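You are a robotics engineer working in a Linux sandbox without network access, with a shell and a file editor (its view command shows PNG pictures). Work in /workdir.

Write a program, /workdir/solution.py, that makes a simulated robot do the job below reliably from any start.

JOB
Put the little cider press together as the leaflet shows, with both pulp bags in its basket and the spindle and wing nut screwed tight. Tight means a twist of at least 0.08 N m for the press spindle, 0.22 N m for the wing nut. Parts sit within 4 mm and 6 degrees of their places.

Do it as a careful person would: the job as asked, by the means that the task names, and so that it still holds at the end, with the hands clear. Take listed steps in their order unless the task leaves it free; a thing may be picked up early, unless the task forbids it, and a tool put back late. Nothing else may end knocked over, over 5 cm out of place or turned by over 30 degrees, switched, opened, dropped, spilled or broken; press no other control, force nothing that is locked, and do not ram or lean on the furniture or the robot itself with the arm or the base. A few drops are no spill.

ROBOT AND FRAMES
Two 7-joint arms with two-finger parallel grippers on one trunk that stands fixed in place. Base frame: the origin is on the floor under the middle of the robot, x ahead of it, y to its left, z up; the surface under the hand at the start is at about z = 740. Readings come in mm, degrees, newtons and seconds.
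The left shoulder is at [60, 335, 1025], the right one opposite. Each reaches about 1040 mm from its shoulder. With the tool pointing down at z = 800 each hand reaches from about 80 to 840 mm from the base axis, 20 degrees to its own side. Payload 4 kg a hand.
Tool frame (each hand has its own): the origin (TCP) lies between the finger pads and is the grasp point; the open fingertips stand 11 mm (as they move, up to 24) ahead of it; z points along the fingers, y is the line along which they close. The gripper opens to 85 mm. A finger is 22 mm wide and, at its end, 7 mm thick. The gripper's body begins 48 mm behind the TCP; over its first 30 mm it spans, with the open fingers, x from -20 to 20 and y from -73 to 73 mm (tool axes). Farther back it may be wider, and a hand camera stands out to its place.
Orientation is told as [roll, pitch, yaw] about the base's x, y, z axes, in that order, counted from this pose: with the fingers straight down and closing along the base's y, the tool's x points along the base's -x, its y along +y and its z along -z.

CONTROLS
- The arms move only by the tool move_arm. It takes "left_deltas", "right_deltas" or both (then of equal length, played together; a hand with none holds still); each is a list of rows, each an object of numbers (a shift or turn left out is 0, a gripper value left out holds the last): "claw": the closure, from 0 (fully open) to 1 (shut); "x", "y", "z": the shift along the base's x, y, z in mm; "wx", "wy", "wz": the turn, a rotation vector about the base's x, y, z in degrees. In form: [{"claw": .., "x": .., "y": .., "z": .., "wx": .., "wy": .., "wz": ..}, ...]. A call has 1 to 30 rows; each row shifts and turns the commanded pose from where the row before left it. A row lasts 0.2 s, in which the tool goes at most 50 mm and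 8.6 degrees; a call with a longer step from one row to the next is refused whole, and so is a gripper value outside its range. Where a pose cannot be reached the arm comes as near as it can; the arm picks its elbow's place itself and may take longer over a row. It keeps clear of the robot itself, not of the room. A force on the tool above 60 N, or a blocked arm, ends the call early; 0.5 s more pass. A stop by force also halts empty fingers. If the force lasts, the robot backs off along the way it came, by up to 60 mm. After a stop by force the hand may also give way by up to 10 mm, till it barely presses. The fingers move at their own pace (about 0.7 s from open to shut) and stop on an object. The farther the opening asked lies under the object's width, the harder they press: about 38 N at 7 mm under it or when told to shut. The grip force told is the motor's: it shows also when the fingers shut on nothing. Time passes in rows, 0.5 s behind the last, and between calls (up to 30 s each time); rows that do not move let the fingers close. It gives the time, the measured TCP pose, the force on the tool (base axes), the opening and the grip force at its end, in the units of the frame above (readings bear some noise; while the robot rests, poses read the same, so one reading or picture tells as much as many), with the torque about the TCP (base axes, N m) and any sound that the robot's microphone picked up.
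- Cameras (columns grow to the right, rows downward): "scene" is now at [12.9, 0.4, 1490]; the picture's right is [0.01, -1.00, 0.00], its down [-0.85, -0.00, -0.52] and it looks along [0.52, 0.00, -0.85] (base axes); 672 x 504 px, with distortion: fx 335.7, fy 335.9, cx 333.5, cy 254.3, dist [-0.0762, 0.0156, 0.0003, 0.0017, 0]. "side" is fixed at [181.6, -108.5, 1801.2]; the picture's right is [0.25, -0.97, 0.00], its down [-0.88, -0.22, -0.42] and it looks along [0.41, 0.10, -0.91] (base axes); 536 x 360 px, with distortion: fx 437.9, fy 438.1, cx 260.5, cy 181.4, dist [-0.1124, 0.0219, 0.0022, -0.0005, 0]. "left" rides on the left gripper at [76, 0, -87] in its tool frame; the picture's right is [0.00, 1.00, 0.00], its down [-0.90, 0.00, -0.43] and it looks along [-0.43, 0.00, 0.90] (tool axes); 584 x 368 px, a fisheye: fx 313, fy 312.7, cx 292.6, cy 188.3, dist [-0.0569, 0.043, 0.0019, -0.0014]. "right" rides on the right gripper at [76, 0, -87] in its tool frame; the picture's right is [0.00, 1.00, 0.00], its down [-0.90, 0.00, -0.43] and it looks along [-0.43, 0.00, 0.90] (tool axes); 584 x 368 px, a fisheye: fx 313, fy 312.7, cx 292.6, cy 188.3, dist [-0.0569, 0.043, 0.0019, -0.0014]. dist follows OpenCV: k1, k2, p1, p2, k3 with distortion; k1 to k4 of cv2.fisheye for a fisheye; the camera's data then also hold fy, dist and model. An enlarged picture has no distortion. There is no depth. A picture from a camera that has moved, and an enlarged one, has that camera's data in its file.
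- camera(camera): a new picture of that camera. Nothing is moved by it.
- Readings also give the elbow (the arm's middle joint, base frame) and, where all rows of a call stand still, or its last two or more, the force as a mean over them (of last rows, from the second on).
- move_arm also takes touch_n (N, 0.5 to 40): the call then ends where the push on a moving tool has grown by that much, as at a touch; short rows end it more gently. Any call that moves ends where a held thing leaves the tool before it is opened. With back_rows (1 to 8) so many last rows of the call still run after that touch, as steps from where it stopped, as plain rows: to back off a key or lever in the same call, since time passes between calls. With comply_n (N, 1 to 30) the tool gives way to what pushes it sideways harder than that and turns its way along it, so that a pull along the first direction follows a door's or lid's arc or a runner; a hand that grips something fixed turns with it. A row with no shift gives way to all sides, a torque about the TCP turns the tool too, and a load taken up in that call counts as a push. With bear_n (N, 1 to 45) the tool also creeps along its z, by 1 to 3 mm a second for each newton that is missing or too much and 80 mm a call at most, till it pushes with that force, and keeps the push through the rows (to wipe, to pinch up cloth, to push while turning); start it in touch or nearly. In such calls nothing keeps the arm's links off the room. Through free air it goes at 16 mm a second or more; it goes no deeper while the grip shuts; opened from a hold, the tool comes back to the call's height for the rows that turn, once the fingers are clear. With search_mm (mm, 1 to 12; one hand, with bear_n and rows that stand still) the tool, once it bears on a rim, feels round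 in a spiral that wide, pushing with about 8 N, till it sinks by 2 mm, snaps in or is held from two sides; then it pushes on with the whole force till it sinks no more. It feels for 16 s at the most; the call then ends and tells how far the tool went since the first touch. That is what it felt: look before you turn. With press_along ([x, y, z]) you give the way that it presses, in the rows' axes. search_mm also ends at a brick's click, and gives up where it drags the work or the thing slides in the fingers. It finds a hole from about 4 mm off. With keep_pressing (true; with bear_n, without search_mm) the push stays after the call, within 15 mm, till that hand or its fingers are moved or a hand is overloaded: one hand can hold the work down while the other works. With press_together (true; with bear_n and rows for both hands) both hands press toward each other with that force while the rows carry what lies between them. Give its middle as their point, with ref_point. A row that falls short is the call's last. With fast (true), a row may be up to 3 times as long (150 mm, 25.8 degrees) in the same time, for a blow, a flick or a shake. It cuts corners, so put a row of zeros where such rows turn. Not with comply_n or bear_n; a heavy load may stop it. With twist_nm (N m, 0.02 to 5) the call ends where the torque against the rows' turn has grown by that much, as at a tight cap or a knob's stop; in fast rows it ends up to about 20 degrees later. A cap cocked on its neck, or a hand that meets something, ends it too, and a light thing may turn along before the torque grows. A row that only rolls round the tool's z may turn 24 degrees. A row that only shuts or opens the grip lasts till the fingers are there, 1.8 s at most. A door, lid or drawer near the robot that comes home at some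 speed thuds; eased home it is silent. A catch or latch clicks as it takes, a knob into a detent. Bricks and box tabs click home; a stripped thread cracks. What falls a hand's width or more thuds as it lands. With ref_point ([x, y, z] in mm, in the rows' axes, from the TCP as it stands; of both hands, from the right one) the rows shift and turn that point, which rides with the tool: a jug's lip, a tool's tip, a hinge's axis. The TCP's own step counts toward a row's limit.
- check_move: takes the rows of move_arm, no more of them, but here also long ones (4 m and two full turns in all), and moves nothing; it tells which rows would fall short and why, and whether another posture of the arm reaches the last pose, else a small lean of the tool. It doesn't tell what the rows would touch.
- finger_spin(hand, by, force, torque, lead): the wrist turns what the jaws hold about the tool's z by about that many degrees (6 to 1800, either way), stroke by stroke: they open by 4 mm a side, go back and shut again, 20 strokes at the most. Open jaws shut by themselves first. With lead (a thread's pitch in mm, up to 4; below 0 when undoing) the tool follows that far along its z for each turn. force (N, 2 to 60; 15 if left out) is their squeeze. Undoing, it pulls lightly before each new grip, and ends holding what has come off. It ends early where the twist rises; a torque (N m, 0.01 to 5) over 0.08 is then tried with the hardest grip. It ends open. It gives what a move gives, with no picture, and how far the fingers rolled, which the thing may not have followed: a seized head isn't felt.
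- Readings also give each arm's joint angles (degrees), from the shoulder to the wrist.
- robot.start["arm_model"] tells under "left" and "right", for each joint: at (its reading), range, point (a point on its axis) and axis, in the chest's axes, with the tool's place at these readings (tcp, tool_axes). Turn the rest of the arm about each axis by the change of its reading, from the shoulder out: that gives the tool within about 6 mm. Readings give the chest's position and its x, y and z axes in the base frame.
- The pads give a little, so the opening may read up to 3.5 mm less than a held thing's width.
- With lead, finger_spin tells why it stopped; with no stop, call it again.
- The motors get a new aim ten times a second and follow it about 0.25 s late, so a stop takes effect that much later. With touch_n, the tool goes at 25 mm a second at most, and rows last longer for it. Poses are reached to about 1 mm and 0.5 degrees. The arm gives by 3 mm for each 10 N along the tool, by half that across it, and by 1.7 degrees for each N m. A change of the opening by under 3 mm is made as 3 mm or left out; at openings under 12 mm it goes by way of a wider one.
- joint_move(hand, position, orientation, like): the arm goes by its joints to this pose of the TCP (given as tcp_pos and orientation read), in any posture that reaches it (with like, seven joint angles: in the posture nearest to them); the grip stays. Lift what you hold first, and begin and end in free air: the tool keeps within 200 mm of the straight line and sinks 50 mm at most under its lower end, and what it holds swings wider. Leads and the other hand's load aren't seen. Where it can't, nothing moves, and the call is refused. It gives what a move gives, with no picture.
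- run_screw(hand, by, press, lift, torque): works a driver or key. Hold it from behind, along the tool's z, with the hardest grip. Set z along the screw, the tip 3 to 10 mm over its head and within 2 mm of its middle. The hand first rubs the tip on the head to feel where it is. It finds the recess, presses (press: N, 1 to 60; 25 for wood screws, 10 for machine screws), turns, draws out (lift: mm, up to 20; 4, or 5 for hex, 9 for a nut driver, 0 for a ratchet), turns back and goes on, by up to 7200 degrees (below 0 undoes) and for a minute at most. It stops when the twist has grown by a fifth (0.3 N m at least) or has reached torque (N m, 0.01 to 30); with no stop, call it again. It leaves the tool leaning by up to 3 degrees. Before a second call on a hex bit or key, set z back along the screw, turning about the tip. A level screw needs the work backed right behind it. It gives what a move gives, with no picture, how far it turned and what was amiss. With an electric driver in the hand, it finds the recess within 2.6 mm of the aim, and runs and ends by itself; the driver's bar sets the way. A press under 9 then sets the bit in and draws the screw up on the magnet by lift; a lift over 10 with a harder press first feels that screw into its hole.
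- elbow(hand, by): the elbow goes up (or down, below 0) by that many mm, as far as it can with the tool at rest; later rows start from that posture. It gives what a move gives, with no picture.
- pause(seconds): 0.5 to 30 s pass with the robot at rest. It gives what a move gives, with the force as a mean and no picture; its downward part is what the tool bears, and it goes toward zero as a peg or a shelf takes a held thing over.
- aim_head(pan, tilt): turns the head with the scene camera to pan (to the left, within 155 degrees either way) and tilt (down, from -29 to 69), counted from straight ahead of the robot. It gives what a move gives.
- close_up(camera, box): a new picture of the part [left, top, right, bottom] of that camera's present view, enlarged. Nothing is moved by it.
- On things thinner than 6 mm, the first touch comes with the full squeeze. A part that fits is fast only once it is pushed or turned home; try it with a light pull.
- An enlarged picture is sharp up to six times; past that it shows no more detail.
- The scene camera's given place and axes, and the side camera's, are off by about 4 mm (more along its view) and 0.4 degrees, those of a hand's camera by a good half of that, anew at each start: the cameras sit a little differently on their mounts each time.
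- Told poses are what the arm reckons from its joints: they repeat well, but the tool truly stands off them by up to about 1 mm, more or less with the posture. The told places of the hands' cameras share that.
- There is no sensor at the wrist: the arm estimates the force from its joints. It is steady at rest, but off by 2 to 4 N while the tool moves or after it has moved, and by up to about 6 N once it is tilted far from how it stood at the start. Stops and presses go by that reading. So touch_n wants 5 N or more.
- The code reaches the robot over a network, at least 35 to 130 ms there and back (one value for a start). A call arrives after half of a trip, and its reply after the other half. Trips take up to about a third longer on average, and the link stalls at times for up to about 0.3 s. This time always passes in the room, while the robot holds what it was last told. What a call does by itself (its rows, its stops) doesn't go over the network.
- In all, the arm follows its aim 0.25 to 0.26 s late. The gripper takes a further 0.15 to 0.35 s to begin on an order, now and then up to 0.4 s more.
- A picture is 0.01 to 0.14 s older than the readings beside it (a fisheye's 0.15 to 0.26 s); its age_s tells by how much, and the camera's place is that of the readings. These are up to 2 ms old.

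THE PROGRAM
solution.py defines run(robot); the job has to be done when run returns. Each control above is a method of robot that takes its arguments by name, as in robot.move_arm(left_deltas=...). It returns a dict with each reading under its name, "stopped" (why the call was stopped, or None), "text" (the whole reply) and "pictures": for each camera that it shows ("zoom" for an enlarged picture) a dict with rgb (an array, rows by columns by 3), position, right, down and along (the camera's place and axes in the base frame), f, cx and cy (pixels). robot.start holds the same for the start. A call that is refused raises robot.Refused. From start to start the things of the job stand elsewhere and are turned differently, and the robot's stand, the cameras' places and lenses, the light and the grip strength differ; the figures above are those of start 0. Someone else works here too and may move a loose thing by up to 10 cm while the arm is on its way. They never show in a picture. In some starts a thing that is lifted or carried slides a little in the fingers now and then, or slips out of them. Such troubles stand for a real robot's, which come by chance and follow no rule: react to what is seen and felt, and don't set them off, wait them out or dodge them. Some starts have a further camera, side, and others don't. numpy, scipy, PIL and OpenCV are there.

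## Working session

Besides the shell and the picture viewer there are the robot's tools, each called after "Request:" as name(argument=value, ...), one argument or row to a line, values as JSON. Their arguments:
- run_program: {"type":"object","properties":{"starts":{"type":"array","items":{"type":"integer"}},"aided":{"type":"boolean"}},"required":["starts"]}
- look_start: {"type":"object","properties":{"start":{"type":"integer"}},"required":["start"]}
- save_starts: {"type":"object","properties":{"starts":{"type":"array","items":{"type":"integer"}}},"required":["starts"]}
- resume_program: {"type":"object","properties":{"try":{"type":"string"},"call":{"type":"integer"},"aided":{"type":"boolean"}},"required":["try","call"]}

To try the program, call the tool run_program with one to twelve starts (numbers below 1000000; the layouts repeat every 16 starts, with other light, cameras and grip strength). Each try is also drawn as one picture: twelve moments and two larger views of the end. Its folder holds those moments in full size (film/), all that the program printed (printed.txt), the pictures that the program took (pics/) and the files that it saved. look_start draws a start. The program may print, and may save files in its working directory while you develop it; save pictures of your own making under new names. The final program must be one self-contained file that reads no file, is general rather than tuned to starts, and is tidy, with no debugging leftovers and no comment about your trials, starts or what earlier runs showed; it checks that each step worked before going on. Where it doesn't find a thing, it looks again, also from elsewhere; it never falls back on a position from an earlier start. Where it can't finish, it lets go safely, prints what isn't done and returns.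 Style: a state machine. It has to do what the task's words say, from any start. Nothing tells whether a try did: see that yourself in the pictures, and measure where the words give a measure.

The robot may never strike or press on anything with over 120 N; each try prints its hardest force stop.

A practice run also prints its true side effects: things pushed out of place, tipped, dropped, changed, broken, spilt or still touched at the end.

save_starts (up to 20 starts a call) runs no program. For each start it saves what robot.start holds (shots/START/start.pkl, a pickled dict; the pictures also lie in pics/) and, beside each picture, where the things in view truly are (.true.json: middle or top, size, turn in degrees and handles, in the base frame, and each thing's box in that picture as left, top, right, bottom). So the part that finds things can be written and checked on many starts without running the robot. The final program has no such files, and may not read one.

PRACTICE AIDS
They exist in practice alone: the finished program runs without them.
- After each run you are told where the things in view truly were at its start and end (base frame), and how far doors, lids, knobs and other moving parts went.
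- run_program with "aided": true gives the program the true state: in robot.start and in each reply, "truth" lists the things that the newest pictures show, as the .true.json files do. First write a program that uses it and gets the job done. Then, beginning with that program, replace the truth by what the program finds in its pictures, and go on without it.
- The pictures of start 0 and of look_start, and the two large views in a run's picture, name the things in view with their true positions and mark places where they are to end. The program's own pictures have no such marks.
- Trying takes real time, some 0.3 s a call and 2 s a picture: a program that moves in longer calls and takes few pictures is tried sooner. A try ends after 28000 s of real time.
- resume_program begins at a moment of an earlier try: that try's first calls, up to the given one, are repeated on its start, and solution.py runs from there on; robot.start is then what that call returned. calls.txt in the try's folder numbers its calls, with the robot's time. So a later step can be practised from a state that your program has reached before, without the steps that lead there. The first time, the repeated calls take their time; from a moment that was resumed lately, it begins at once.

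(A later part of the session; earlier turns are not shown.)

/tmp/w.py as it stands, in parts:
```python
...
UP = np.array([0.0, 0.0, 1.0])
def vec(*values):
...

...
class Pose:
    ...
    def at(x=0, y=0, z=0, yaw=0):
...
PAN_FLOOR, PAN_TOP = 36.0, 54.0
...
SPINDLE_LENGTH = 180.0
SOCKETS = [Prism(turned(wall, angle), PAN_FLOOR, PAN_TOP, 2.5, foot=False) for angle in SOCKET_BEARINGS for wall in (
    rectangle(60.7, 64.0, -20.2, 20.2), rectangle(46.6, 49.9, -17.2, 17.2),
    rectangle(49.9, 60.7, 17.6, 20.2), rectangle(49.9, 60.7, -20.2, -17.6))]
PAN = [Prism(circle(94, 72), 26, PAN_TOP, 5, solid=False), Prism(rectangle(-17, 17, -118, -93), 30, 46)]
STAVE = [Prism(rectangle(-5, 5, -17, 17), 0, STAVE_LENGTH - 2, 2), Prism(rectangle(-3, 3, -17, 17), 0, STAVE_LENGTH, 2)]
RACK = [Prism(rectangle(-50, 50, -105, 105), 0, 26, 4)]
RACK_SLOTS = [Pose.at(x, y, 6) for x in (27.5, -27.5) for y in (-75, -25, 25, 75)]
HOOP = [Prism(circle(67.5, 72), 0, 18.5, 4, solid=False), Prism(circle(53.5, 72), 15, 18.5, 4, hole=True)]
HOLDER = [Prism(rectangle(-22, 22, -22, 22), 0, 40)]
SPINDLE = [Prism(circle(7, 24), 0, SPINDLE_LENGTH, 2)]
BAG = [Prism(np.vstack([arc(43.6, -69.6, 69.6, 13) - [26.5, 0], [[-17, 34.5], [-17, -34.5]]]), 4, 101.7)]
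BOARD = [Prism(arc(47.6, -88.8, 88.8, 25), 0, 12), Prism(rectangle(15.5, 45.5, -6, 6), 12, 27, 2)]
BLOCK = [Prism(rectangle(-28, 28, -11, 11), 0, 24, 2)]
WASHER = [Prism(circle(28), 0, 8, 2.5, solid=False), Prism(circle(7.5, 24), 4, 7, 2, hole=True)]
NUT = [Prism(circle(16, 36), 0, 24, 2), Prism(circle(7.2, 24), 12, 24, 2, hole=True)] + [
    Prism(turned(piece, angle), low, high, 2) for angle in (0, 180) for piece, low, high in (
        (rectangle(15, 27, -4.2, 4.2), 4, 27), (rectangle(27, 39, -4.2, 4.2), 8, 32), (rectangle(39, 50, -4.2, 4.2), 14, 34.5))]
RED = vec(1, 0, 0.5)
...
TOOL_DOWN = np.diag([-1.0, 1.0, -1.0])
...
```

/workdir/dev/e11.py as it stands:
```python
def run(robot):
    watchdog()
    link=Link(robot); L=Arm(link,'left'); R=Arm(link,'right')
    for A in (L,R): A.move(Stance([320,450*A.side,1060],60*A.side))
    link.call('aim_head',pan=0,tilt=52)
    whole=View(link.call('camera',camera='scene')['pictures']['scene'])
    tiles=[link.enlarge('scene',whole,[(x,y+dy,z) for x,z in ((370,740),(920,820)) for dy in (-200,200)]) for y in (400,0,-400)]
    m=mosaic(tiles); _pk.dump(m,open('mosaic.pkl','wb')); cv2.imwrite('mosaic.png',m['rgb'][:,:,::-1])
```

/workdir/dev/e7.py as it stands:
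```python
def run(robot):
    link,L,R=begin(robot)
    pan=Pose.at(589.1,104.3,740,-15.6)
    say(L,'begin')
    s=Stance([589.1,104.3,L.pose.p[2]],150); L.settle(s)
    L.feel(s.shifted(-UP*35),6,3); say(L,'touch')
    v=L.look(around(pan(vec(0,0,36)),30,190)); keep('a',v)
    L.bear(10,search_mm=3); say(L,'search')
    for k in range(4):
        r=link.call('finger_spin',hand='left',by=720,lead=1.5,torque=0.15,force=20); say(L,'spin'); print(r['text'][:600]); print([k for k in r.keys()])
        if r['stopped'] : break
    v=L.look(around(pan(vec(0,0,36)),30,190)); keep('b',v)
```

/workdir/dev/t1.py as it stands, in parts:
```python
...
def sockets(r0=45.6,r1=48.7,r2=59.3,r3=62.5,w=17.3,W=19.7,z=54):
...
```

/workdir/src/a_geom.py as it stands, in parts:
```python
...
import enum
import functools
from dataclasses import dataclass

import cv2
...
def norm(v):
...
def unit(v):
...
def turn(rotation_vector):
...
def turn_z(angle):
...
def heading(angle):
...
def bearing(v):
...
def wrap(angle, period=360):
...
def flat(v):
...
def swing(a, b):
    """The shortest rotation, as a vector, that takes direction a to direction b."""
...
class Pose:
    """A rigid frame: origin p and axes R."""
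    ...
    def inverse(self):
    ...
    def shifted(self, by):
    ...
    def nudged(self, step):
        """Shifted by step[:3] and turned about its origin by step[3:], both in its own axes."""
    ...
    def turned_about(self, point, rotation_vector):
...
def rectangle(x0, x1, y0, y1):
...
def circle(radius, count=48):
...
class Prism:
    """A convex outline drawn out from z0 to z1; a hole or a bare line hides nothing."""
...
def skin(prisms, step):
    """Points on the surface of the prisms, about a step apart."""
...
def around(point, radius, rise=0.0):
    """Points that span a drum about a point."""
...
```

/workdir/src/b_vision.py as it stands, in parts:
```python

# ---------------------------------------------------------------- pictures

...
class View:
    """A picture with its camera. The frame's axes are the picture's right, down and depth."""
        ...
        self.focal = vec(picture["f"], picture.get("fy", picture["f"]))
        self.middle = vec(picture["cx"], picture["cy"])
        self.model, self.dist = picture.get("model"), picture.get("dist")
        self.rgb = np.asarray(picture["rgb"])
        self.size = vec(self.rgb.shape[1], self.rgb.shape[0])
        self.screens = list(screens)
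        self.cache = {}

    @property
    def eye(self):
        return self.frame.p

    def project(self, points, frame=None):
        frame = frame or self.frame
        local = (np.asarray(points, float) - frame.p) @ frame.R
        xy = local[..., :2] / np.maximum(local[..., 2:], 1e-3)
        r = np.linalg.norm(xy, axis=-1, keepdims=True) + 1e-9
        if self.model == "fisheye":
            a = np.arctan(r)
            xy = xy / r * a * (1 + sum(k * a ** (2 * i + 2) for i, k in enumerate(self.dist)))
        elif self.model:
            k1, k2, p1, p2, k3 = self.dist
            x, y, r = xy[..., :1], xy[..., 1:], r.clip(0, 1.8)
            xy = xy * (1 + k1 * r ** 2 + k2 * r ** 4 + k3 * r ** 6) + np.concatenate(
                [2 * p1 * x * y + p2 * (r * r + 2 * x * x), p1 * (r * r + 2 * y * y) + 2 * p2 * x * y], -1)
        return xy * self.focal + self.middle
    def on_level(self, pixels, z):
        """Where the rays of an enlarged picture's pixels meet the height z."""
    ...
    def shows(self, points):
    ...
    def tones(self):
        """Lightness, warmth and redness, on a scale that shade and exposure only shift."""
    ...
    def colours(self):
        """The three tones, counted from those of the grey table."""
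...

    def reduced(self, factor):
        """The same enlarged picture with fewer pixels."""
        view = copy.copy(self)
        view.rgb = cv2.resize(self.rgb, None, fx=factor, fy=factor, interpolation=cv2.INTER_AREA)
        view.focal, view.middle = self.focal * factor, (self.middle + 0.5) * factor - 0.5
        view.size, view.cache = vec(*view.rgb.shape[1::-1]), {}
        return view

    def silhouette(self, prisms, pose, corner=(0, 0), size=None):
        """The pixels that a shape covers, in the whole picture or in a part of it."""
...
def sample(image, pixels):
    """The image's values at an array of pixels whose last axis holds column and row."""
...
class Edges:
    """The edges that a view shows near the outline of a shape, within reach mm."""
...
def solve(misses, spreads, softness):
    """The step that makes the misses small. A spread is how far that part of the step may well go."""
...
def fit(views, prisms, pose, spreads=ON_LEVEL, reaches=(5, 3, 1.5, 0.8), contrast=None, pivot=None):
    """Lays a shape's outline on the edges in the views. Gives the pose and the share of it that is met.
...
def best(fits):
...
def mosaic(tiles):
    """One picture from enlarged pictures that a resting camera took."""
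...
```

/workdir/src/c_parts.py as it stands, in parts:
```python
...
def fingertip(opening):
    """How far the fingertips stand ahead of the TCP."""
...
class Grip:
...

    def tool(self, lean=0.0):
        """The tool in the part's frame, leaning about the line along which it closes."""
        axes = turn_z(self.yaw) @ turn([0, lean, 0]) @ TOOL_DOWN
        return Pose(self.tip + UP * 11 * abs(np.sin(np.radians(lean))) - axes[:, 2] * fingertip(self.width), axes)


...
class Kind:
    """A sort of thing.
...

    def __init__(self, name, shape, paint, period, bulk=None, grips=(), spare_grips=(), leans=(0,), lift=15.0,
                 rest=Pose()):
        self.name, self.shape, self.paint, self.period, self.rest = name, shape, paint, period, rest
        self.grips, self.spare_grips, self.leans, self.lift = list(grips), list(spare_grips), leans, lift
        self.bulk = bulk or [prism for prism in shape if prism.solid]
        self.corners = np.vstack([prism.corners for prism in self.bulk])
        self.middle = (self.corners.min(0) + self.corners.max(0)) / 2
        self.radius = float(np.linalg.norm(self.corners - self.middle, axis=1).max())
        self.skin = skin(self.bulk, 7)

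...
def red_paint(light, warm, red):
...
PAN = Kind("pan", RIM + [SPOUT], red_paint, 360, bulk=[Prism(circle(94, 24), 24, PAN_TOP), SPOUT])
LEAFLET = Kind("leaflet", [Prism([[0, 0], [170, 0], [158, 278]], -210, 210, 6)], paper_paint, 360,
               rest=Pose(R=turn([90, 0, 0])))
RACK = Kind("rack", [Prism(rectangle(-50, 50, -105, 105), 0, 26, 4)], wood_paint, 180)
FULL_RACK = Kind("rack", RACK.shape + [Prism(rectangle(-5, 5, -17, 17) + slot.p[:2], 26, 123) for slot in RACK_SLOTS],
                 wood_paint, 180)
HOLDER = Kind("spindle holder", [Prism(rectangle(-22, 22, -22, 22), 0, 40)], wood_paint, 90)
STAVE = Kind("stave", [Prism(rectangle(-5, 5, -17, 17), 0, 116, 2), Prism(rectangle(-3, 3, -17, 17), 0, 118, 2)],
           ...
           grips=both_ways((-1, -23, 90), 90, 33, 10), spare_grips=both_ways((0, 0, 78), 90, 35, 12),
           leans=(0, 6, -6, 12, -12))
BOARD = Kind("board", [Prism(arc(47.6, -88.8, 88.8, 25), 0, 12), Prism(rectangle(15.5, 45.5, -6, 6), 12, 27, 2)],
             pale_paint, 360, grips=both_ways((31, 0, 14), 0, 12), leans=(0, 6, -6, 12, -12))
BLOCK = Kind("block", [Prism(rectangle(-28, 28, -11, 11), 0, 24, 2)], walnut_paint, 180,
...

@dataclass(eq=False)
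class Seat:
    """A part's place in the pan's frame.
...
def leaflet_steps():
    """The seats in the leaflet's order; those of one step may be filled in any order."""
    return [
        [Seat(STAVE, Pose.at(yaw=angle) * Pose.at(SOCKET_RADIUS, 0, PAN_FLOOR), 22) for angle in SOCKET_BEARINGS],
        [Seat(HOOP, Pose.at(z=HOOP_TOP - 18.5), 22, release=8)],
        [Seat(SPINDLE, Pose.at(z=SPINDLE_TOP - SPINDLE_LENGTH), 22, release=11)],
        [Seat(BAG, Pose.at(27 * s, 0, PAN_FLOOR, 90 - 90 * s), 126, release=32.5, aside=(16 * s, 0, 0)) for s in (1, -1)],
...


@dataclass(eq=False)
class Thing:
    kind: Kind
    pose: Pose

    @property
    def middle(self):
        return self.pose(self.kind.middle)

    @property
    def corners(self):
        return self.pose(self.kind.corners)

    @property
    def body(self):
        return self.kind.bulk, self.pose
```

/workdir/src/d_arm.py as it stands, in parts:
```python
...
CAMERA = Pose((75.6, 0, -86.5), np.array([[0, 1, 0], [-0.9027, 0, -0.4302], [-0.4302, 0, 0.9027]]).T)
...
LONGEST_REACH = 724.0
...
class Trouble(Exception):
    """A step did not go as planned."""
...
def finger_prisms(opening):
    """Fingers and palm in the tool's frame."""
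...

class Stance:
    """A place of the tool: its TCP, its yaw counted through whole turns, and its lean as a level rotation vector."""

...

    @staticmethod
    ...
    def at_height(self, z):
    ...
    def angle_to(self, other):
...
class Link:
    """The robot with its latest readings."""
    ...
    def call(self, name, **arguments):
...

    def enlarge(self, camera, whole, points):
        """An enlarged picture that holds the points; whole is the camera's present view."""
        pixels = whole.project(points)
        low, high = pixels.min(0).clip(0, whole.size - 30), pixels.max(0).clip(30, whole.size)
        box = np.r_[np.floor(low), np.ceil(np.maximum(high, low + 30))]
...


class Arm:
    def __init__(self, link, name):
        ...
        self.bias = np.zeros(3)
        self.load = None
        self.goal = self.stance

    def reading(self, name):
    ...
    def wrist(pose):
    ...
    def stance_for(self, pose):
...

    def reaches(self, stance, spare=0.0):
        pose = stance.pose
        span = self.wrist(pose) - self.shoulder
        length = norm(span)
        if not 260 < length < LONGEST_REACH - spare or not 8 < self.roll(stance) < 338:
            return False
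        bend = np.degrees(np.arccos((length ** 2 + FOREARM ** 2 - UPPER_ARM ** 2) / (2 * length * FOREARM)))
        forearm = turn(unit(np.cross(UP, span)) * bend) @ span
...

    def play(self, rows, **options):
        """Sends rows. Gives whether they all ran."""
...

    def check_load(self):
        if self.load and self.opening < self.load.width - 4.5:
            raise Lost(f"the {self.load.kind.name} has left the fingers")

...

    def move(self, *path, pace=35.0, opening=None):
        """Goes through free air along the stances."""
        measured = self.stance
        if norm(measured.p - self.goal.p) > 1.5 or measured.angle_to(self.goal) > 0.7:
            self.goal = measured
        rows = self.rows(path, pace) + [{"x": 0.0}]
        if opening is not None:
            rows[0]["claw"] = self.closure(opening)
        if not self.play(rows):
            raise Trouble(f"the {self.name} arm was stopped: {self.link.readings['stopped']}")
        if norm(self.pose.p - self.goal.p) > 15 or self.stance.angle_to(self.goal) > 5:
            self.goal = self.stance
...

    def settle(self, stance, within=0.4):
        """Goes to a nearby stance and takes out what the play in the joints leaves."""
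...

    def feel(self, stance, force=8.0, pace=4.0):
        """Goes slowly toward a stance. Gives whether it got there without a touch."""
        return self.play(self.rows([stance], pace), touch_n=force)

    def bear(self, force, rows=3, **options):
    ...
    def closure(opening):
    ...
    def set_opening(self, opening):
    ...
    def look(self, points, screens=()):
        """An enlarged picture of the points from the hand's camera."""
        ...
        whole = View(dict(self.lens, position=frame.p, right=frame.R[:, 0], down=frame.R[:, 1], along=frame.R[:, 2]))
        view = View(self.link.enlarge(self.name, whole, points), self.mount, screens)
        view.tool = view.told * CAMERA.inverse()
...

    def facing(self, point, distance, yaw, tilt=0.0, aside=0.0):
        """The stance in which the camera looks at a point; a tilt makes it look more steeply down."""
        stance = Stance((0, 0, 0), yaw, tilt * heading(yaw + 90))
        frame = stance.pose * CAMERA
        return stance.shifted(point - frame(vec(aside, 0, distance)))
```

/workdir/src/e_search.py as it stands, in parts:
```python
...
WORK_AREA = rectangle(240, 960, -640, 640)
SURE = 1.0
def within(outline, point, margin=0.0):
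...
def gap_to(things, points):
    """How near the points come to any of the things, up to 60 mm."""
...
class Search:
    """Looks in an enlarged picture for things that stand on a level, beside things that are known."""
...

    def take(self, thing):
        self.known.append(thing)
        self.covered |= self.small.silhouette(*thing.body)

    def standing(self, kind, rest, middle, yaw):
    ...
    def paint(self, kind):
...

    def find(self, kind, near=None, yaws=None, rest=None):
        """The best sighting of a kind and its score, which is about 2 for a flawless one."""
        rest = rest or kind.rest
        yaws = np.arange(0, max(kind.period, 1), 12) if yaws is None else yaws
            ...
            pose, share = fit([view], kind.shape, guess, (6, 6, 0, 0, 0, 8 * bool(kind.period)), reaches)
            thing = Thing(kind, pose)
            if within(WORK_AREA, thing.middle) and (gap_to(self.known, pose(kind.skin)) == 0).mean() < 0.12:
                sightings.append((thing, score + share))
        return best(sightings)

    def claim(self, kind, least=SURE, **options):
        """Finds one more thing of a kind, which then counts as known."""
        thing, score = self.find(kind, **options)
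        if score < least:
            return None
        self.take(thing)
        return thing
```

```bash
cd /workdir; cp -r src /tmp/src_bak1; python3 - <<'E'
import re
def sub(f,a,b,cnt=1):
    s=open(f).read(); assert a in s,(f,a); open(f,'w').write(s.replace(a,b,cnt))
A,B,C,D,S=['src/%s.py'%n for n in ('a_geom','b_vision','c_parts','d_arm','e_search')]
sub(A,"import functools\n","import functools\nimport itertools\n")
# parts
sub(C,'''    def tool(self, lean=0.0):
        """The tool in the part's frame, leaning about the line along which it closes."""
        axes = turn_z(self.yaw) @ turn([0, lean, 0]) @ TOOL_DOWN
        return Pose(self.tip + UP * 11 * abs(np.sin(np.radians(lean))) - axes[:, 2] * fingertip(self.width), axes)
''','''    @property
    def tool(self):
        """The tool in the part's frame."""
        return Pose(self.tip + UP * fingertip(self.width), turn_z(self.yaw) @ TOOL_DOWN)

    def centred(self, hold):
        """A part's pose in the tool's frame once the pads have squared it up."""
        tip = hold(self.tip)
        return hold.turned_about(tip, swing(hold.R @ heading(self.yaw + 90), vec(0, 1, 0))).shifted(vec(0, -tip[1], 0))
''')
sub(C,'''grips=(), spare_grips=(), leans=(0,), lift=15.0,
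                 rest=Pose()):''','''grips=(), spare_grips=(), lift=15.0, rest=Pose()):''')
sub(C,"self.grips, self.spare_grips, self.leans, self.lift = list(grips), list(spare_grips), leans, lift","self.grips, self.spare_grips, self.lift = list(grips), list(spare_grips), lift")
s=open(C).read()
s=s.replace(",\n           leans=(0, 6, -6, 12, -12))",")").replace(", leans=(0, 6, -6, 12, -12))",")").replace(",\n             leans=(0, 6, -6, 12, -12))",")")
s=s.replace('''FULL_RACK = Kind("rack", RACK.shape + [Prism(rectangle(-5, 5, -17, 17) + slot.p[:2], 26, 123) for slot in RACK_SLOTS],
                 wood_paint, 180)
''','')
s=s.replace("[158, 278]], -210, 210, 6)]","[158, 278]], -220, 220, 6)]")
s=s.replace("SPINDLE_TOP - SPINDLE_LENGTH), 22, release=11","SPINDLE_TOP - SPINDLE_LENGTH), 36, release=11")
s=s.replace('''@dataclass(eq=False)
class Seat:''','''def stocked_rack(slots):
    """The rack as it looks with staves in these slots."""
    staves = [Prism(rectangle(-5, 5, -17, 17) + slot.p[:2], 26, 123) for slot in slots]
    return Kind("rack", RACK.shape + staves, wood_paint, 180 if len(slots) == len(RACK_SLOTS) else 360)


@dataclass(eq=False)
class Seat:''')
s=s[:s.index("@dataclass(eq=False)\nclass Thing")]+'''class Thing:
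    """A thing at its place. With a carrier (the rack, the holder, the pan or a hand) it moves as that does."""

    def __init__(self, kind, pose, carrier=None):
        self.kind, self.seat = kind, None
        self.put(pose, carrier)

    def put(self, pose, carrier=None):
        self.carrier, self.local = carrier, carrier.pose.inverse() * pose if carrier else pose

    @property
    def pose(self):
        return self.carrier.pose * self.local if self.carrier else self.local

    @property
    def middle(self):
        return self.pose(self.kind.middle)

    @property
    def corners(self):
        return self.pose(self.kind.corners)

    @property
    def body(self):
        return self.kind.bulk, self.pose
'''
open(C,'w').write(s)
# arm
sub(D,'''class Stance:''','''@functools.cache
def hand_skin(opening):
    """Points all over fingers, palm, camera and wrist, in the tool's frame."""
    hull = [Prism(rectangle(-62, 105, -24, 24), -115, -74), Prism(circle(45, 12), -300, -80),
            Prism(rectangle(0, 86, -47, 47), -166, -134)]
    return np.vstack([skin(finger_prisms(opening), 8), skin(hull, 13)])


class Stance:''')
sub(D,'''    def enlarge(self, camera, whole, points):
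        """An enlarged picture that holds the points; whole is the camera's present view."""
        pixels = whole.project(points)
''','''    def enlarge(self, camera, whole, pixels):
        """An enlarged picture that holds these pixels of the camera's whole present view."""
''')
sub(D,"self.link.enlarge(self.name, whole, points)","self.link.enlarge(self.name, whole, whole.project(points))")
sub(D,"        self.load = None\n        self.goal = self.stance\n","        self.load = self.grip = None\n        self.home = Stance((320, 450 * self.side, 1060), 60 * self.side)\n        self.goal = self.stance\n")
sub(D,'''    def reaches(self, stance, spare=0.0):
        pose = stance.pose
        span = self.wrist(pose) - self.shoulder
        length = norm(span)
        if not 260 < length < LONGEST_REACH - spare or not 8 < self.roll(stance) < 338:
            return False
''','''    def stretch(self, stance):
        return norm(self.wrist(stance.pose) - self.shoulder)

    def reaches(self, stance, spare=0.0):
        """Whether the arm gets there, with so many mm of stretch and degrees of roll to spare."""
        pose = stance.pose
        span = self.wrist(pose) - self.shoulder
        length = norm(span)
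        if not 260 < length < LONGEST_REACH - spare or not 8 + spare < self.roll(stance) < 338 - spare:
            return False
''')
sub(D,'''    def play(self, rows, **options):''','''    def eased(self, stance, spare=1.0):
        """The stance, leaned toward the shoulder about the fingertips or the load's foot until it is within reach."""
        pivot = stance.pose(self.load.local.p if self.load else vec(0, 0, 22))
        for _ in range(4):
            excess = self.stretch(stance) - (LONGEST_REACH - spare)
            if excess < 0.2:
                break
            axis = unit(np.cross(UP, self.shoulder - pivot))
            angle = np.degrees(excess / norm(self.wrist(stance.pose) - pivot))
            stance = Stance.of(stance.pose.turned_about(pivot, axis * angle), stance.yaw)
        roll = self.roll(stance)
        return Stance(stance.p, stance.yaw + self.side * (np.clip(roll, 9, 337) - roll), stance.lean)

    def outline(self, opening):
        """Points all over the hand and its load, in the tool's frame."""
        points = hand_skin(round(opening))
        return np.vstack([points, self.load.local(self.load.kind.skin)]) if self.load else points

    def play(self, rows, **options):''')
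sub(D,"self.opening < self.load.width - 4.5","self.opening < self.grip.width - 4.5")
sub(D,'''        if norm(self.pose.p - self.goal.p) > 15 or''','''        if norm(self.pose.p - self.goal.p) > 15 or''')
sub(D,'''    def feel(self, stance, force=8.0, pace=4.0):
        """Goes slowly toward a stance. Gives whether it got there without a touch."""
        return self.play(self.rows([stance], pace), touch_n=force)
''','''    def feel(self, *path, force=8.0, pace=4.5):
        """Goes slowly along the stances. Gives whether it got there without a touch."""
        return self.play(self.rows(path, pace), touch_n=force)
''')
sub(D,'''    def move(self, *path, pace=35.0, opening=None):
        """Goes through free air along the stances."""
        measured = self.stance
        if norm(measured.p - self.goal.p) > 1.5 or measured.angle_to(self.goal) > 0.7:
            self.goal = measured
        rows = self.rows(path, pace) + [{"x": 0.0}]
        if opening is not None:
            rows[0]["claw"] = self.closure(opening)
        if not self.play(rows):
''','''    def move(self, *path):
        """Goes through free air along the stances."""
        measured = self.stance
        if norm(measured.p - self.goal.p) > 1.5 or measured.angle_to(self.goal) > 0.7:
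            self.goal = measured
        if not self.play(self.rows(path, 40) + [{"x": 0.0}]):
''')
sub(D,'''    def facing(self, point, distance, yaw, tilt=0.0, aside=0.0):
        """The stance in which the camera looks at a point; a tilt makes it look more steeply down."""
        stance = Stance((0, 0, 0), yaw, tilt * heading(yaw + 90))
        frame = stance.pose * CAMERA
        return stance.shifted(point - frame(vec(aside, 0, distance)))
''','''    def facing(self, point, distance, roll):
        """The stance in which the camera looks at a point."""
        stance = Stance((0, 0, 0), bearing(point - self.shoulder) + self.side * roll)
        return self.eased(stance.shifted(point - (stance.pose * CAMERA)(vec(0, 0, distance))))
''')
# search
sub(S,'''    def find(self, kind, near=None, yaws=None, rest=None):
        """The best sighting of a kind and its score, which is about 2 for a flawless one."""
''','''    def leaflet(self):
        """The leaflet stands on the long near side of a large white patch."""
        mask = cv2.morphologyEx((self.paint(LEAFLET) > 0.5).astype(np.uint8), cv2.MORPH_CLOSE, np.ones((7, 7)))
        mask = cv2.morphologyEx(mask, cv2.MORPH_OPEN, np.ones((9, 9)))
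        patches = cv2.findContours(mask, cv2.RETR_EXTERNAL, cv2.CHAIN_APPROX_SIMPLE)[0]
        feet = []
        for patch in sorted(patches, key=cv2.contourArea)[-4:]:
            hull = cv2.approxPolyDP(cv2.convexHull(patch, clockwise=True), 3, True)[:, 0]
            corners = self.small.on_level(hull, self.level)
            for left, right in zip(corners, np.roll(corners, -1, 0)):
                yaw, middle = bearing(left - right) - 90, (left + right) / 2
                if 240 < norm(left - right) < 480 and abs(yaw) < 30 and within(WORK_AREA, middle, -100):
                    feet.append((Thing(LEAFLET, Pose.at(*middle, yaw) * LEAFLET.rest), cv2.contourArea(patch)))
        return best(feet + [(None, 0)])[0]

    def find(self, kind, near=None, yaws=None, rest=None, shunned=()):
        """The best sighting of a kind, away from the shunned points, and its score, which is 2 if flawless."""
''')
s=open(S).read()
s=s[:s.index("            thing = Thing(kind, pose)\n")]+'''            thing = Thing(kind, pose)
            overlap = (gap_to(self.known, pose(kind.skin)) < 2).mean()
            if within(WORK_AREA, thing.middle) and all(norm(thing.middle - point) > 20 for point in shunned):
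                sightings.append((thing, score + share - 3 * max(overlap - 0.03, 0)))
        return best(sightings)


def match_pan(view, pose, depths=(0,)):
    """The pan's pose by its rim and sockets, from a guess that may be 20 mm and 20 degrees off."""
    rough = fit([view], RIM, pose, (20, 20, 0, 0, 0, 0), (22, 14, 8, 5), vec(0, 0, 1))[0]
    spreads = (6, 6, 8 * (len(depths) > 1), 0, 0, 8)
    fits = []
    for start, yaw, depth in itertools.product((rough, pose), (0, -9, 9, -18, 18), depths):
        guess = start.shifted(depth * unit(view.eye - start.p)) * Pose.at(yaw=yaw)
        fits.append(fit([view], SOCKETS, guess, spreads, (5, 3, 1.5, 0.8), RED))
        if fits[-1][1] > 0.85:
            break
    return best(fits)


def face_spout(views, pose):
    """The pan's pose, turned by whole sockets so that its spout lies where the views show red."""
    def redness(guess):
        points = guess([(x, y, 44) for x in (-12, 0, 12) for y in (-103, -108, -113)])
        paints = [red_paint(*np.moveaxis(sample(np.dstack(view.colours()), view.project(points)), 1, 0))[view.shows(points)]
                  for view in views]
        return np.concatenate(paints + [[0.3]]).mean()

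    return max((pose * Pose.at(yaw=45 * k) for k in range(8)), key=redness)


def adjust_mount(sightings, pan, pan_spreads):
    """How a hand's camera truly sits, and the pan's pose, from views of its sockets."""
    edges = [Edges(view, SOCKETS, pose, 0.8, RED) for view, pose in sightings]
    spreads = np.r_[5, 5, 15, 1, 1, 1, pan_spreads]

    def misses(step):
        return np.concatenate([e.misses(pan.nudged(step[6:]), e.view.told.nudged(step[:6])) * e.weights for e in edges])

    rough = solve(misses, spreads, 3.0)
    step = rough + solve(lambda more: misses(rough + more), spreads, 0.3)
    if np.median(np.abs(misses(step))) > 0.6:
        raise Trouble("the views of the pan do not agree")
    return step[:6], pan.nudged(step[6:])
'''
open(S,'w').write(s)
E
cat > src/f_bench.py <<'E'


# ---------------------------------------------------------------- what stands on the table

LOOSE_KINDS = (BAG, HOOP, BOARD, BLOCK, NUT, WASHER)
PARKED_HAND = Kind("parked hand", [Prism(circle(115, 12), 0, 700)], None, 0)
NEAR = 12.0


class Bench:
    """The things on the table and the seats that they are to fill."""

    def __init__(self):
        self.level = 740.0
        self.steps = leaflet_steps()
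        self.things, self.shunned = [], []
        self.pan = self.area = self.overview = None

    def of(self, kind):
        return [thing for thing in self.things if thing.kind is kind]

    def on(self, carrier):
        return [thing for thing in self.things if thing.carrier is carrier]

    def standing(self, but=None):
        """All things that no hand holds."""
        return [thing for thing in self.things if thing is not but and not isinstance(thing.carrier, Arm)]

    def screens(self, but=None):
        return [thing.body for thing in self.standing(but) if thing is not self.pan]

    def spare(self, kind):
        return [thing for thing in self.of(kind) if not thing.seat]

    def open_seats(self):
        """The seats that are still empty, step by step."""
        filled = [thing.seat for thing in self.things]
        steps = [[seat for seat in step if seat not in filled] for step in self.steps]
        return [step for step in steps if step]

    def lacks(self, kind):
        """How many things of a kind have yet to be found."""
        return max(sum(seat.kind is kind for step in self.steps for seat in step), 1) - len(self.of(kind))

    def looks(self, kind):
        """A kind as it now looks, which for the rack depends on the staves in it."""
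        if kind is not RACK:
            return kind
        return stocked_rack([stave.local for stave in self.on(self.of(RACK)[0])] if self.of(RACK) else RACK_SLOTS)

    def add(self, kind, pose):
        thing = Thing(kind, pose)
        stock = {RACK: [(STAVE, slot) for slot in RACK_SLOTS], HOLDER: [(SPINDLE, IN_HOLDER)]}.get(kind, [])
        self.things += [thing] + [Thing(part, pose * place, thing) for part, place in stock]
        self.pan = thing if kind is PAN else self.pan
        return thing

    def discover(self, search, kind):
        """Looks for the things of a kind that have yet to be found. Gives whether one was."""
        lacking = self.lacks(kind)
        for _ in range(lacking):
            shunned = [point for sort, point in self.shunned if sort is kind]
            found, score = search.find(self.looks(kind), shunned=shunned)
            if score < SURE:
                break
            thing = self.add(kind, found.pose)
            search.take(thing, *self.on(thing))
        return self.lacks(kind) < lacking

    def follow(self, search, thing):
        """Looks whether the pan, the rack or the holder has been moved."""
        looks = self.looks(thing.kind)
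        found, score = search.find(looks, near=thing.pose(looks.middle), yaws=[thing.pose.yaw])
        if score < SURE or norm(found.pose.p - thing.pose.p) > 10:
            found, score = best([(found, score), search.find(looks)])
            if score >= SURE:
                turn_by = wrap(found.pose.yaw - thing.pose.yaw, looks.period)
                thing.put(Pose.at(*found.pose.p, thing.pose.yaw + turn_by))

    def survey(self, view):
        """Brings all places up to date from a picture of the whole table."""
        self.overview = view
        self.things = [thing for thing in self.things if thing.carrier or thing.kind not in LOOSE_KINDS]
        search = Search(view, self.level)
        for kind in (PAN, RACK, BAG, LEAFLET, HOLDER) + LOOSE_KINDS[1:]:
            for thing in self.of(kind) if kind not in LOOSE_KINDS else ():
                if kind is PAN or self.on(thing):
                    self.follow(search, thing)
                search.take(thing, *self.on(thing))
            leaflet = search.leaflet() if kind is LEAFLET and self.lacks(kind) else None
            if leaflet:
                search.take(self.add(kind, leaflet.pose))
            elif kind is not LEAFLET:
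                self.discover(search, kind)
        corners = [thing.corners[:, :2] for thing in self.standing() if thing.kind is not LEAFLET]
        if corners and self.area is None:
            self.area = cv2.convexHull(np.vstack(corners).astype(np.float32))[:, 0]

    def room(self, arm, points, but=None):
        """How near these points of an arm come to any thing or to the other, parked hand."""
        parked = Thing(PARKED_HAND, Pose.at(arm.home.p[0], -arm.home.p[1], self.level))
        return float(gap_to(self.standing(but) + [parked], points).min())

    def route(self, arm, goal, opening):
        """Three legs, up, across and down, each a list of stances with the room around the hand there."""
        before, after = arm.outline(arm.opening), arm.outline(opening)
        outlines = (before, np.vstack([before, after]), after)
        for height in (135, 175, 220, 265):
            tops = [end.shifted(UP * max(self.level + height - end.pose(outlines[1])[:, 2].min(), 0))
                    for end in (arm.goal, goal)]
            legs = [[arm.eased(stance) for stance in [a] + a.steps(b, 28, 7.5)]
                    for a, b in itertools.pairwise([arm.goal, *tops, goal])]
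            if all(arm.reaches(stance) for leg in legs for stance in leg):
                up, across, down = ([(stance, self.room(arm, stance.pose(outline))) for stance in leg]
                                    for leg, outline in zip(legs, outlines))
                if min(room for _, room in across) >= NEAR and min(room for _, room in down) > 0:
                    return up, across, down
        return None

    def free_spots(self, part):
        """Places where a part could be set down, the best first."""
        radius = np.linalg.norm((part.kind.corners - part.kind.middle)[:, :2], axis=1).max()
        grid = np.mgrid[260:900:20, -500:500:20].reshape(2, -1).T
        spots = np.array([vec(*p, self.level) for p in grid if within(self.area, p, radius - 10)]).reshape(-1, 3)
        rings = spots[:, None] + np.vstack([around(UP * 4, share * radius, 40) for share in (0.3, 0.7, 1)])
        gaps = gap_to(self.standing(part), rings.reshape(-1, 3)).reshape(rings.shape[:2]).min(1)
        costs = 100 * self.overview.clutter(spots, radius + 10) - np.minimum(gaps, 45)
        for kind, point in self.shunned:
            costs += 50 * (kind is None) * (np.linalg.norm(spots - point, axis=1) < 2 * radius)
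        return [spots[i] for i in np.argsort(costs) if gaps[i] > 8]


# ---------------------------------------------------------------- choosing a grip

@dataclass
class Plan:
    """An arm takes a part with the tool at a pose in the part's frame.

    With a seat, the goal is the part's pose in the pan's frame; without, it is a spot on the table.
    """
    arm: Arm
    part: Thing
    grip: Grip
    tool: Pose
    goal: Pose = None
    seat: Seat = None
    cost: float = 0.0

    @property
    def pick(self):
        return self.arm.stance_for(self.part.pose * self.tool)

    def over(self, rise):
        """The stance in which the fingertips stand so far above the part."""
        pick = self.pick
        return self.arm.eased(pick.shifted(UP * (rise + self.part.corners[:, 2].max() - pick.p[2] + 22)))


def strain(arm, stance, roll=175):
    """Grows as a stance nears the arm's limits."""
    return abs(arm.roll(stance) - roll) / 120 + max(arm.stretch(stance) - 690, 0) / 15


def grasps(bench, arm, part, grips, lean, ignored=None):
    """The ways in which an arm can take a part; with lean, the hand may lean to reach it."""
    for grip in grips:
        stance = upright = arm.stance_for(part.pose * grip.tool)
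        if lean:
            stance = arm.eased(upright, spare=9)
            fingers = hand_skin(round(grip.width))
            stance = stance.shifted(UP * (upright.pose(fingers)[:, 2].min() - stance.pose(fingers)[:, 2].min()))
        plan = Plan(arm, part, grip, part.pose.inverse() * stance.pose)
        if not arm.reaches(stance, 6) or not (lean or arm.reaches(stance.shifted(UP * part.kind.lift))):
            continue
        hand = stance.pose(hand_skin(round(grip.opening)))
        room = bench.room(arm, hand, ignored or part)
        if room > (0.5 if part.carrier else 3) and gap_to([part], hand).min() > 1.5 and norm(stance.lean) < 28:
            sideways = abs(stance.lean @ stance.pose.R[:, 0])
            plan.cost = strain(arm, stance) + max(18 - room, 0) / 3 + norm(stance.lean) / 8 + sideways / 3
            yield plan


def direct_plan(bench, arm, parts, seat, ignored=None):
    """The best way for an arm to take one of the parts straight to the seat, if there is one."""
    kind, pan, plans = seat.kind, bench.pan.pose, []
    neighbours = [thing.local.p for thing in bench.on(bench.pan) if kind is STAVE]
    roll = 175 + 100 * arm.side * (kind is NUT)
    for part in parts:
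        for plan, yaw in itertools.product(grasps(bench, arm, part, kind.grips, False, ignored), kind.turns):
            goal = seat.pose * Pose.at(yaw=yaw)
            tool = goal.shifted(UP * seat.release) * plan.tool
            put = arm.stance_for(pan * tool)
            if arm.reaches(put, 6) and arm.reaches(put.shifted(UP * min(seat.hover - seat.release, 40))):
                blind = sum(norm(flat(p - (tool * CAMERA).p)) < 55 for p in neighbours)
                cost = plan.cost + strain(arm, put, roll) + abs(put.yaw - plan.pick.yaw) / 200 + 3 * blind
                plans.append((Plan(arm, part, plan.grip, plan.tool, goal, seat, cost), put))
    for plan, put in sorted(plans, key=lambda pair: pair[0].cost):
        if bench.room(arm, put.shifted(UP * 3).pose(hand_skin(round(plan.grip.opening))), ignored or plan.part) > 0.3:
            return plan
    return None


def relay_plan(bench, arms, builder, parts, seat):
    """A way to set one of the parts down where the builder can take it to the seat, if there is one."""
    kind = seat.kind
    plans = [plan for arm in arms for part in parts
             for plan in grasps(bench, arm, part, kind.spare_grips + kind.grips, True)]
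    for plan in sorted(plans, key=lambda plan: plan.cost)[:6]:
        arm, hand = plan.arm, hand_skin(round(plan.grip.opening))
        spots = [spot for spot in bench.free_spots(plan.part)
                 if all(norm(flat(spot - a.shoulder)) < 680 for a in (arm, builder))]
        for spot in spots[:25]:
            choices = []
            for yaw in ALL_ROUND:
                goal = Pose.at(*spot, yaw) * Pose(-flat(kind.middle))
                put = arm.stance_for(goal * plan.tool)
                room = bench.room(arm, put.pose(hand), plan.part) if arm.reaches(put, 15) else 0
                onward = room > 6 and direct_plan(bench, builder, [Thing(kind, goal)], seat, plan.part)
                if onward:
                    cost = onward.cost + strain(arm, put) + max(18 - room, 0) / 3 + abs(put.yaw - plan.pick.yaw) / 200
                    choices.append(Plan(arm, plan.part, plan.grip, plan.tool, goal, None, cost))
            if choices:
                return min(choices, key=lambda choice: choice.cost)
    return None
E
python3 - <<'E'
def sub(f,a,b,cnt=1):
    s=open(f).read(); assert a in s,(f,a); open(f,'w').write(s.replace(a,b,cnt))
B,S='/workdir/src/b_vision.py','/workdir/src/e_search.py'
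sub(S,'''    def take(self, thing):
        self.known.append(thing)
        self.covered |= self.small.silhouette(*thing.body)
''','''    def take(self, *things):
        """Counts more things as known."""
        for thing in things:
            self.known.append(thing)
            self.covered |= self.small.silhouette(*thing.body)
''')
sub(B,'''    def reduced(self, factor):''','''    def clutter(self, spots, radius):
        """How sharp the edges are that the picture shows within a radius of each spot."""
        if "edges" not in self.cache:
            slopes = np.gradient(cv2.GaussianBlur(self.tones(), (0, 0), 1.5), axis=(0, 1))
            self.cache["edges"] = cv2.dilate(np.linalg.norm(np.dstack(slopes), axis=2), np.ones((11, 11)))
        disc = np.vstack([np.c_[circle(share * radius, 20), np.zeros(20)] for share in (0.2, 0.4, 0.6, 0.8, 1)])
        return sample(self.cache["edges"], self.project(spots[:, None] + disc)).max(1)

    def reduced(self, factor):''')
E
cat > src/g_job.py <<'E'


# ---------------------------------------------------------------- the job

SPINDLE_TWIST, NUT_TWIST, THREAD_LEAD = 0.15, 0.32, 2.0
EASY_REACH, LONGEST_PULL = 628.0, 46.0
MOST_TROUBLES, MOST_STATES = 8, 500


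class State(enum.Enum):
    SURVEY = "looks over the table"
    SEEK = "looks for a missing thing with the hands' cameras"
    CALIBRATE = "learns how the cameras sit"
    PULL_PAN = "draws the pan within easy reach"
    FIND_PAN = "takes a close look at the pan"
    CHOOSE = "chooses the next part and the way to take it"
    PICK = "takes the part"
    SET_DOWN = "sets the part down within the builder's reach"
    SEAT = "puts the part into its seat"
    SCREW_SPINDLE = "screws the spindle tight"
    SCREW_NUT = "screws the wing nut tight"
    CHECK = "looks how the part sits"
    RECOVER = "gets clear after trouble"
    GIVE_UP = "lets go safely"
    FINISH = "takes the hands away"
    END = "has ended"


class Job:
    """The state machine. Each state is a method that gives the next state."""

    def __init__(self, robot):
        self.link = Link(robot)
        self.arms = [Arm(self.link, name) for name in ("left", "right")]
        self.bench = Bench()
        self.builder = self.plan = self.origin = self.trouble = None
        self.scene_shift = np.zeros(3)
        self.pan_is_sure = self.survey_is_fresh = False
        self.troubles = 0

    def run(self, state=State.SURVEY):
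        for count in range(MOST_STATES):
            if state is State.END:
                return
            try:
                state = getattr(self, state.name.lower())()
            except Trouble as trouble:
                print(f"Trouble while the robot {state.value}: {trouble}.")
                state = self.after(trouble, state)
            if count == MOST_STATES - 10 and state is not State.END:
                state = State.GIVE_UP

    def after(self, trouble, state):
        self.trouble, self.troubles = trouble, self.troubles + 1
        for arm in self.arms:
            if arm.load and isinstance(trouble, Lost):
                self.bench.things.remove(arm.load)
                arm.load = None
        if state is State.FINISH:
            return State.END
        if state is State.GIVE_UP:
            return State.FINISH
        return State.RECOVER if self.troubles <= MOST_TROUBLES else State.GIVE_UP

    # ------------------------------------------------------------ moving about

    def travel(self, arm, goal, opening=None):
        """Takes the hand over all things to the goal, slowly wherever it comes near one."""
        for other in self.arms:
            if other is not arm and goal is not arm.home:
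                self.park(other)
        opening = arm.opening if opening is None else opening
        legs = self.bench.route(arm, goal, opening)
        if not legs:
            raise Trouble(f"the {arm.name} hand has no free way")
        for leg in legs:
            if leg is legs[1] and abs(opening - arm.opening) > 2:
                arm.set_opening(opening)
            steps = [(b, min(room_a, room_b) < NEAR) for (a, room_a), (b, room_b) in itertools.pairwise(leg)
                     if norm(a.p - b.p) + a.angle_to(b) > 0.2]
            for near, stretch in itertools.groupby(steps, key=lambda step: step[1]):
                stances = [stance for stance, _ in stretch]
                if not near:
                    arm.move(*stances)
                elif not arm.feel(*stances, force=10):
                    raise Trouble(f"the {arm.name} hand touched something on its way")

    def park(self, arm):
        if norm(arm.pose.p - arm.home.p) > 10:
            self.travel(arm, arm.home)

    def rise(self, arm, by, force=15.0):
        """Lifts the hand slowly."""
        if not arm.feel(*map(arm.eased, arm.goal.steps(arm.goal.shifted(UP * by), 20, 8)), force=force):
            raise Trouble(f"the {arm.name} hand is held back")

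    def let_go(self, arm, carrier=None):
        """Opens the fingers and lifts them over the part."""
        part, pose, arm.load = arm.load, arm.load.pose, None
        part.put(pose, carrier)
        arm.set_opening(arm.grip.opening)
        self.rise(arm, part.corners[:, 2].max() - arm.pose.p[2] + 30)

    # ------------------------------------------------------------ looking

    def overview(self):
        """A sharp picture of the whole work area from the head."""
        self.link.call("aim_head", pan=0, tilt=52)
        whole = View(self.link.call("camera", camera="scene")["pictures"]["scene"])
        pixels = whole.project([(*corner, self.bench.level + z) for corner in WORK_AREA for z in (0, 130)])
        columns, rows = (np.linspace(pixels[:, i].min(), pixels[:, i].max(), count) for i, count in ((0, 4), (1, 3)))
        view = View(mosaic([self.link.enlarge("scene", whole, np.array([xs, ys]).T + [[-5], [5]])
                            for ys in itertools.pairwise(rows) for xs in itertools.pairwise(columns)]))
        view.frame = view.frame.shifted(self.scene_shift)
        return view

    def look_from_above(self, arm, point, radius, distance, rolls=(60, 130, 200, 270), but=None):
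        """A picture of the place round a point, from the first of these rolls that the hand can get to."""
        for roll in rolls:
            stance = arm.facing(point, distance, roll)
            if self.bench.route(arm, stance, arm.opening) and self.bench.room(arm, stance.pose(arm.outline(arm.opening))) > 20:
                self.travel(arm, stance)
                view = arm.look(around(point, radius), self.bench.screens(but))
                view.screens += [arm.load.body] if arm.load else []
                return view
        return None

    def sight(self, arm, part):
        """Finds out just where the part stands that the hand is over."""
        bench = self.bench
        sought = part.carrier if part.carrier in bench.of(RACK) + bench.of(HOLDER) else part
        if sought.carrier is None:
            looks = bench.looks(sought.kind)
            others = [thing for thing in bench.standing(sought) if thing.carrier is not sought]
            view = arm.look(np.vstack([around(corner, 30) for corner in sought.pose(looks.corners)]))
            yaws = sought.pose.yaw + np.array([0, -10, 10, -20, 20][:5 if looks.period else 1])
            found, score = Search(view, bench.level, others).find(looks, near=sought.pose(looks.middle), yaws=yaws)
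            if score < SURE:
                bench.shunned += [(sought.kind, sought.middle)] * (self.survey_is_fresh and self.troubles > 0)
                raise Trouble(f"the {sought.kind.name} is not where it was seen")
            sought.put(found.pose)
        if part.carrier:
            view = arm.look(np.vstack([around(corner, 12) for corner in part.corners]), bench.screens(part))
            pose, share = fit([view], part.kind.shape, part.pose, (2, 2, 0, 0.5, 0.5, 1), (3, 1.5, 0.8))
            if share < 0.3:
                bench.things.remove(part)
                raise Trouble(f"the {part.kind.name} is not where it was")
            part.put(pose, part.carrier)

    def look_at_load(self, arm, other_holds=()):
        """Finds out how the part lies in the fingers, where it may have slid."""
        load = arm.load
        view = arm.look(np.vstack([around(corner, 12, -12) for corner in load.corners]), self.bench.screens())

        def attempt(hold, spreads, reaches):
            return fit([view], load.kind.shape, view.tool * hold, spreads, reaches, pivot=view.tool * Pose.at(z=15))

        pose, share = attempt(load.local, (1, 0.3, 0.5, 0.5, 1, 0.5), (2, 1.2, 0.7))
        if share < 0.75:
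            slid = [load.local.turned_about(vec(0, 0, 15), (0, tilt, 0)).shifted(UP * down)
                    for down in (0, 4, 9) for tilt in (0, -6, 6)]
            loose = best(attempt(hold, (4, 0.7, 4, 2, 5, 2), (4, 2, 1.2, 0.7)) for hold in [*slid, *other_holds])
            pose, share = loose if loose[1] > share + 0.12 else (pose, share)
        load.put(pose, arm)
        return share

    def look_at_pan(self, arm):
        """Makes sure from beside the load that the pan stands where it did."""
        pan = self.bench.pan
        view = arm.look(around(pan.pose(vec(0, 0, PAN_FLOOR)), 100), self.bench.screens() + [arm.load.body])
        pose, share = fit([view], SOCKETS, pan.pose, (2, 2, 0, 0, 0, 1), (2.5, 1.2, 0.7), RED)
        if share > 0.55:
            pan.put(pose)
        elif fit([view], RIM, pan.pose, (1, 1, 0, 0, 0, 0), (2.5, 1.5))[1] < 0.25:
            raise Trouble("the pan is not where it was")

    # ------------------------------------------------------------ states: getting ready

    def onward(self):
        """The state that follows once the table has been looked at."""
        if not self.bench.pan:
            return State.SEEK
        if not self.builder:
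            return State.CALIBRATE
        if not self.pan_is_sure:
            return State.FIND_PAN
        if self.plan and self.plan.arm.load:
            return State.SEAT if self.plan.seat else State.SET_DOWN
        return State.CHOOSE

    def survey(self):
        for arm in self.arms:
            self.park(arm)
        before = self.bench.pan and self.bench.pan.pose
        self.bench.survey(self.overview())
        self.pan_is_sure &= bool(before) and self.bench.pan.pose is before
        self.survey_is_fresh = True
        return self.onward()

    def seek(self):
        bench = self.bench
        kind = bench.open_seats()[0][0].kind if bench.pan else PAN
        source = {STAVE: RACK, SPINDLE: HOLDER}.get(kind, kind)
        kind = source if bench.lacks(source) else kind
        points = [vec(x, y, bench.level) for y in (-90, -350, 170, 430) for x in (720, 450)]
        for point in points:
            arm = min(self.arms, key=lambda arm: norm(point - arm.shoulder))
            view = self.look_from_above(arm, point, 190, 400, (30, 90, 150))
            if view and bench.discover(Search(view, bench.level, bench.standing()), kind):
                return self.onward()
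        bench.shunned.clear()
        raise Trouble(f"no {kind.name} is to be seen")

    def pan_sightings(self, arm, viewpoints):
        """Views of the sockets, each with the pan's pose as it shows there."""
        pan, sightings = self.bench.pan, []
        for distance, rolls in viewpoints:
            view = self.look_from_above(arm, pan.pose(vec(0, 0, PAN_TOP)), 125, distance, rolls)
            pose, share = match_pan(view, pan.pose, (0, 8, -8)) if view else (None, 0)
            if share > 0.65:
                sightings.append((view, pose))
        if len(sightings) < 0.6 * len(viewpoints):
            raise Trouble("the pan is not where it was seen")
        return sightings

    def touch_pan_floor(self, arm, middle, yaw):
        """Lowers the shut fingers onto the floor between the sockets. Gives the floor's height."""
        stance = arm.stance_for(Stance(flat(middle) + UP * (self.bench.level + PAN_FLOOR + 24), yaw).pose)
        self.travel(arm, arm.eased(stance.shifted(UP * 35)), 0)
        arm.feel(arm.eased(stance.shifted(UP * 6)))
        if arm.feel(arm.eased(stance.shifted(-UP * 12)), force=6, pace=1.5) or arm.pose.p[2] > stance.p[2] + 10:
            raise Trouble("the pan's floor is not where it seemed")
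        return arm.pose(vec(0, 0, 24))[2]

    def calibrate(self):
        bench, seen = self.bench, self.bench.pan.pose
        builder, helper = sorted(self.arms, key=lambda arm: norm((bench.of(RACK) + [bench.pan])[0].pose.p - arm.shoulder))
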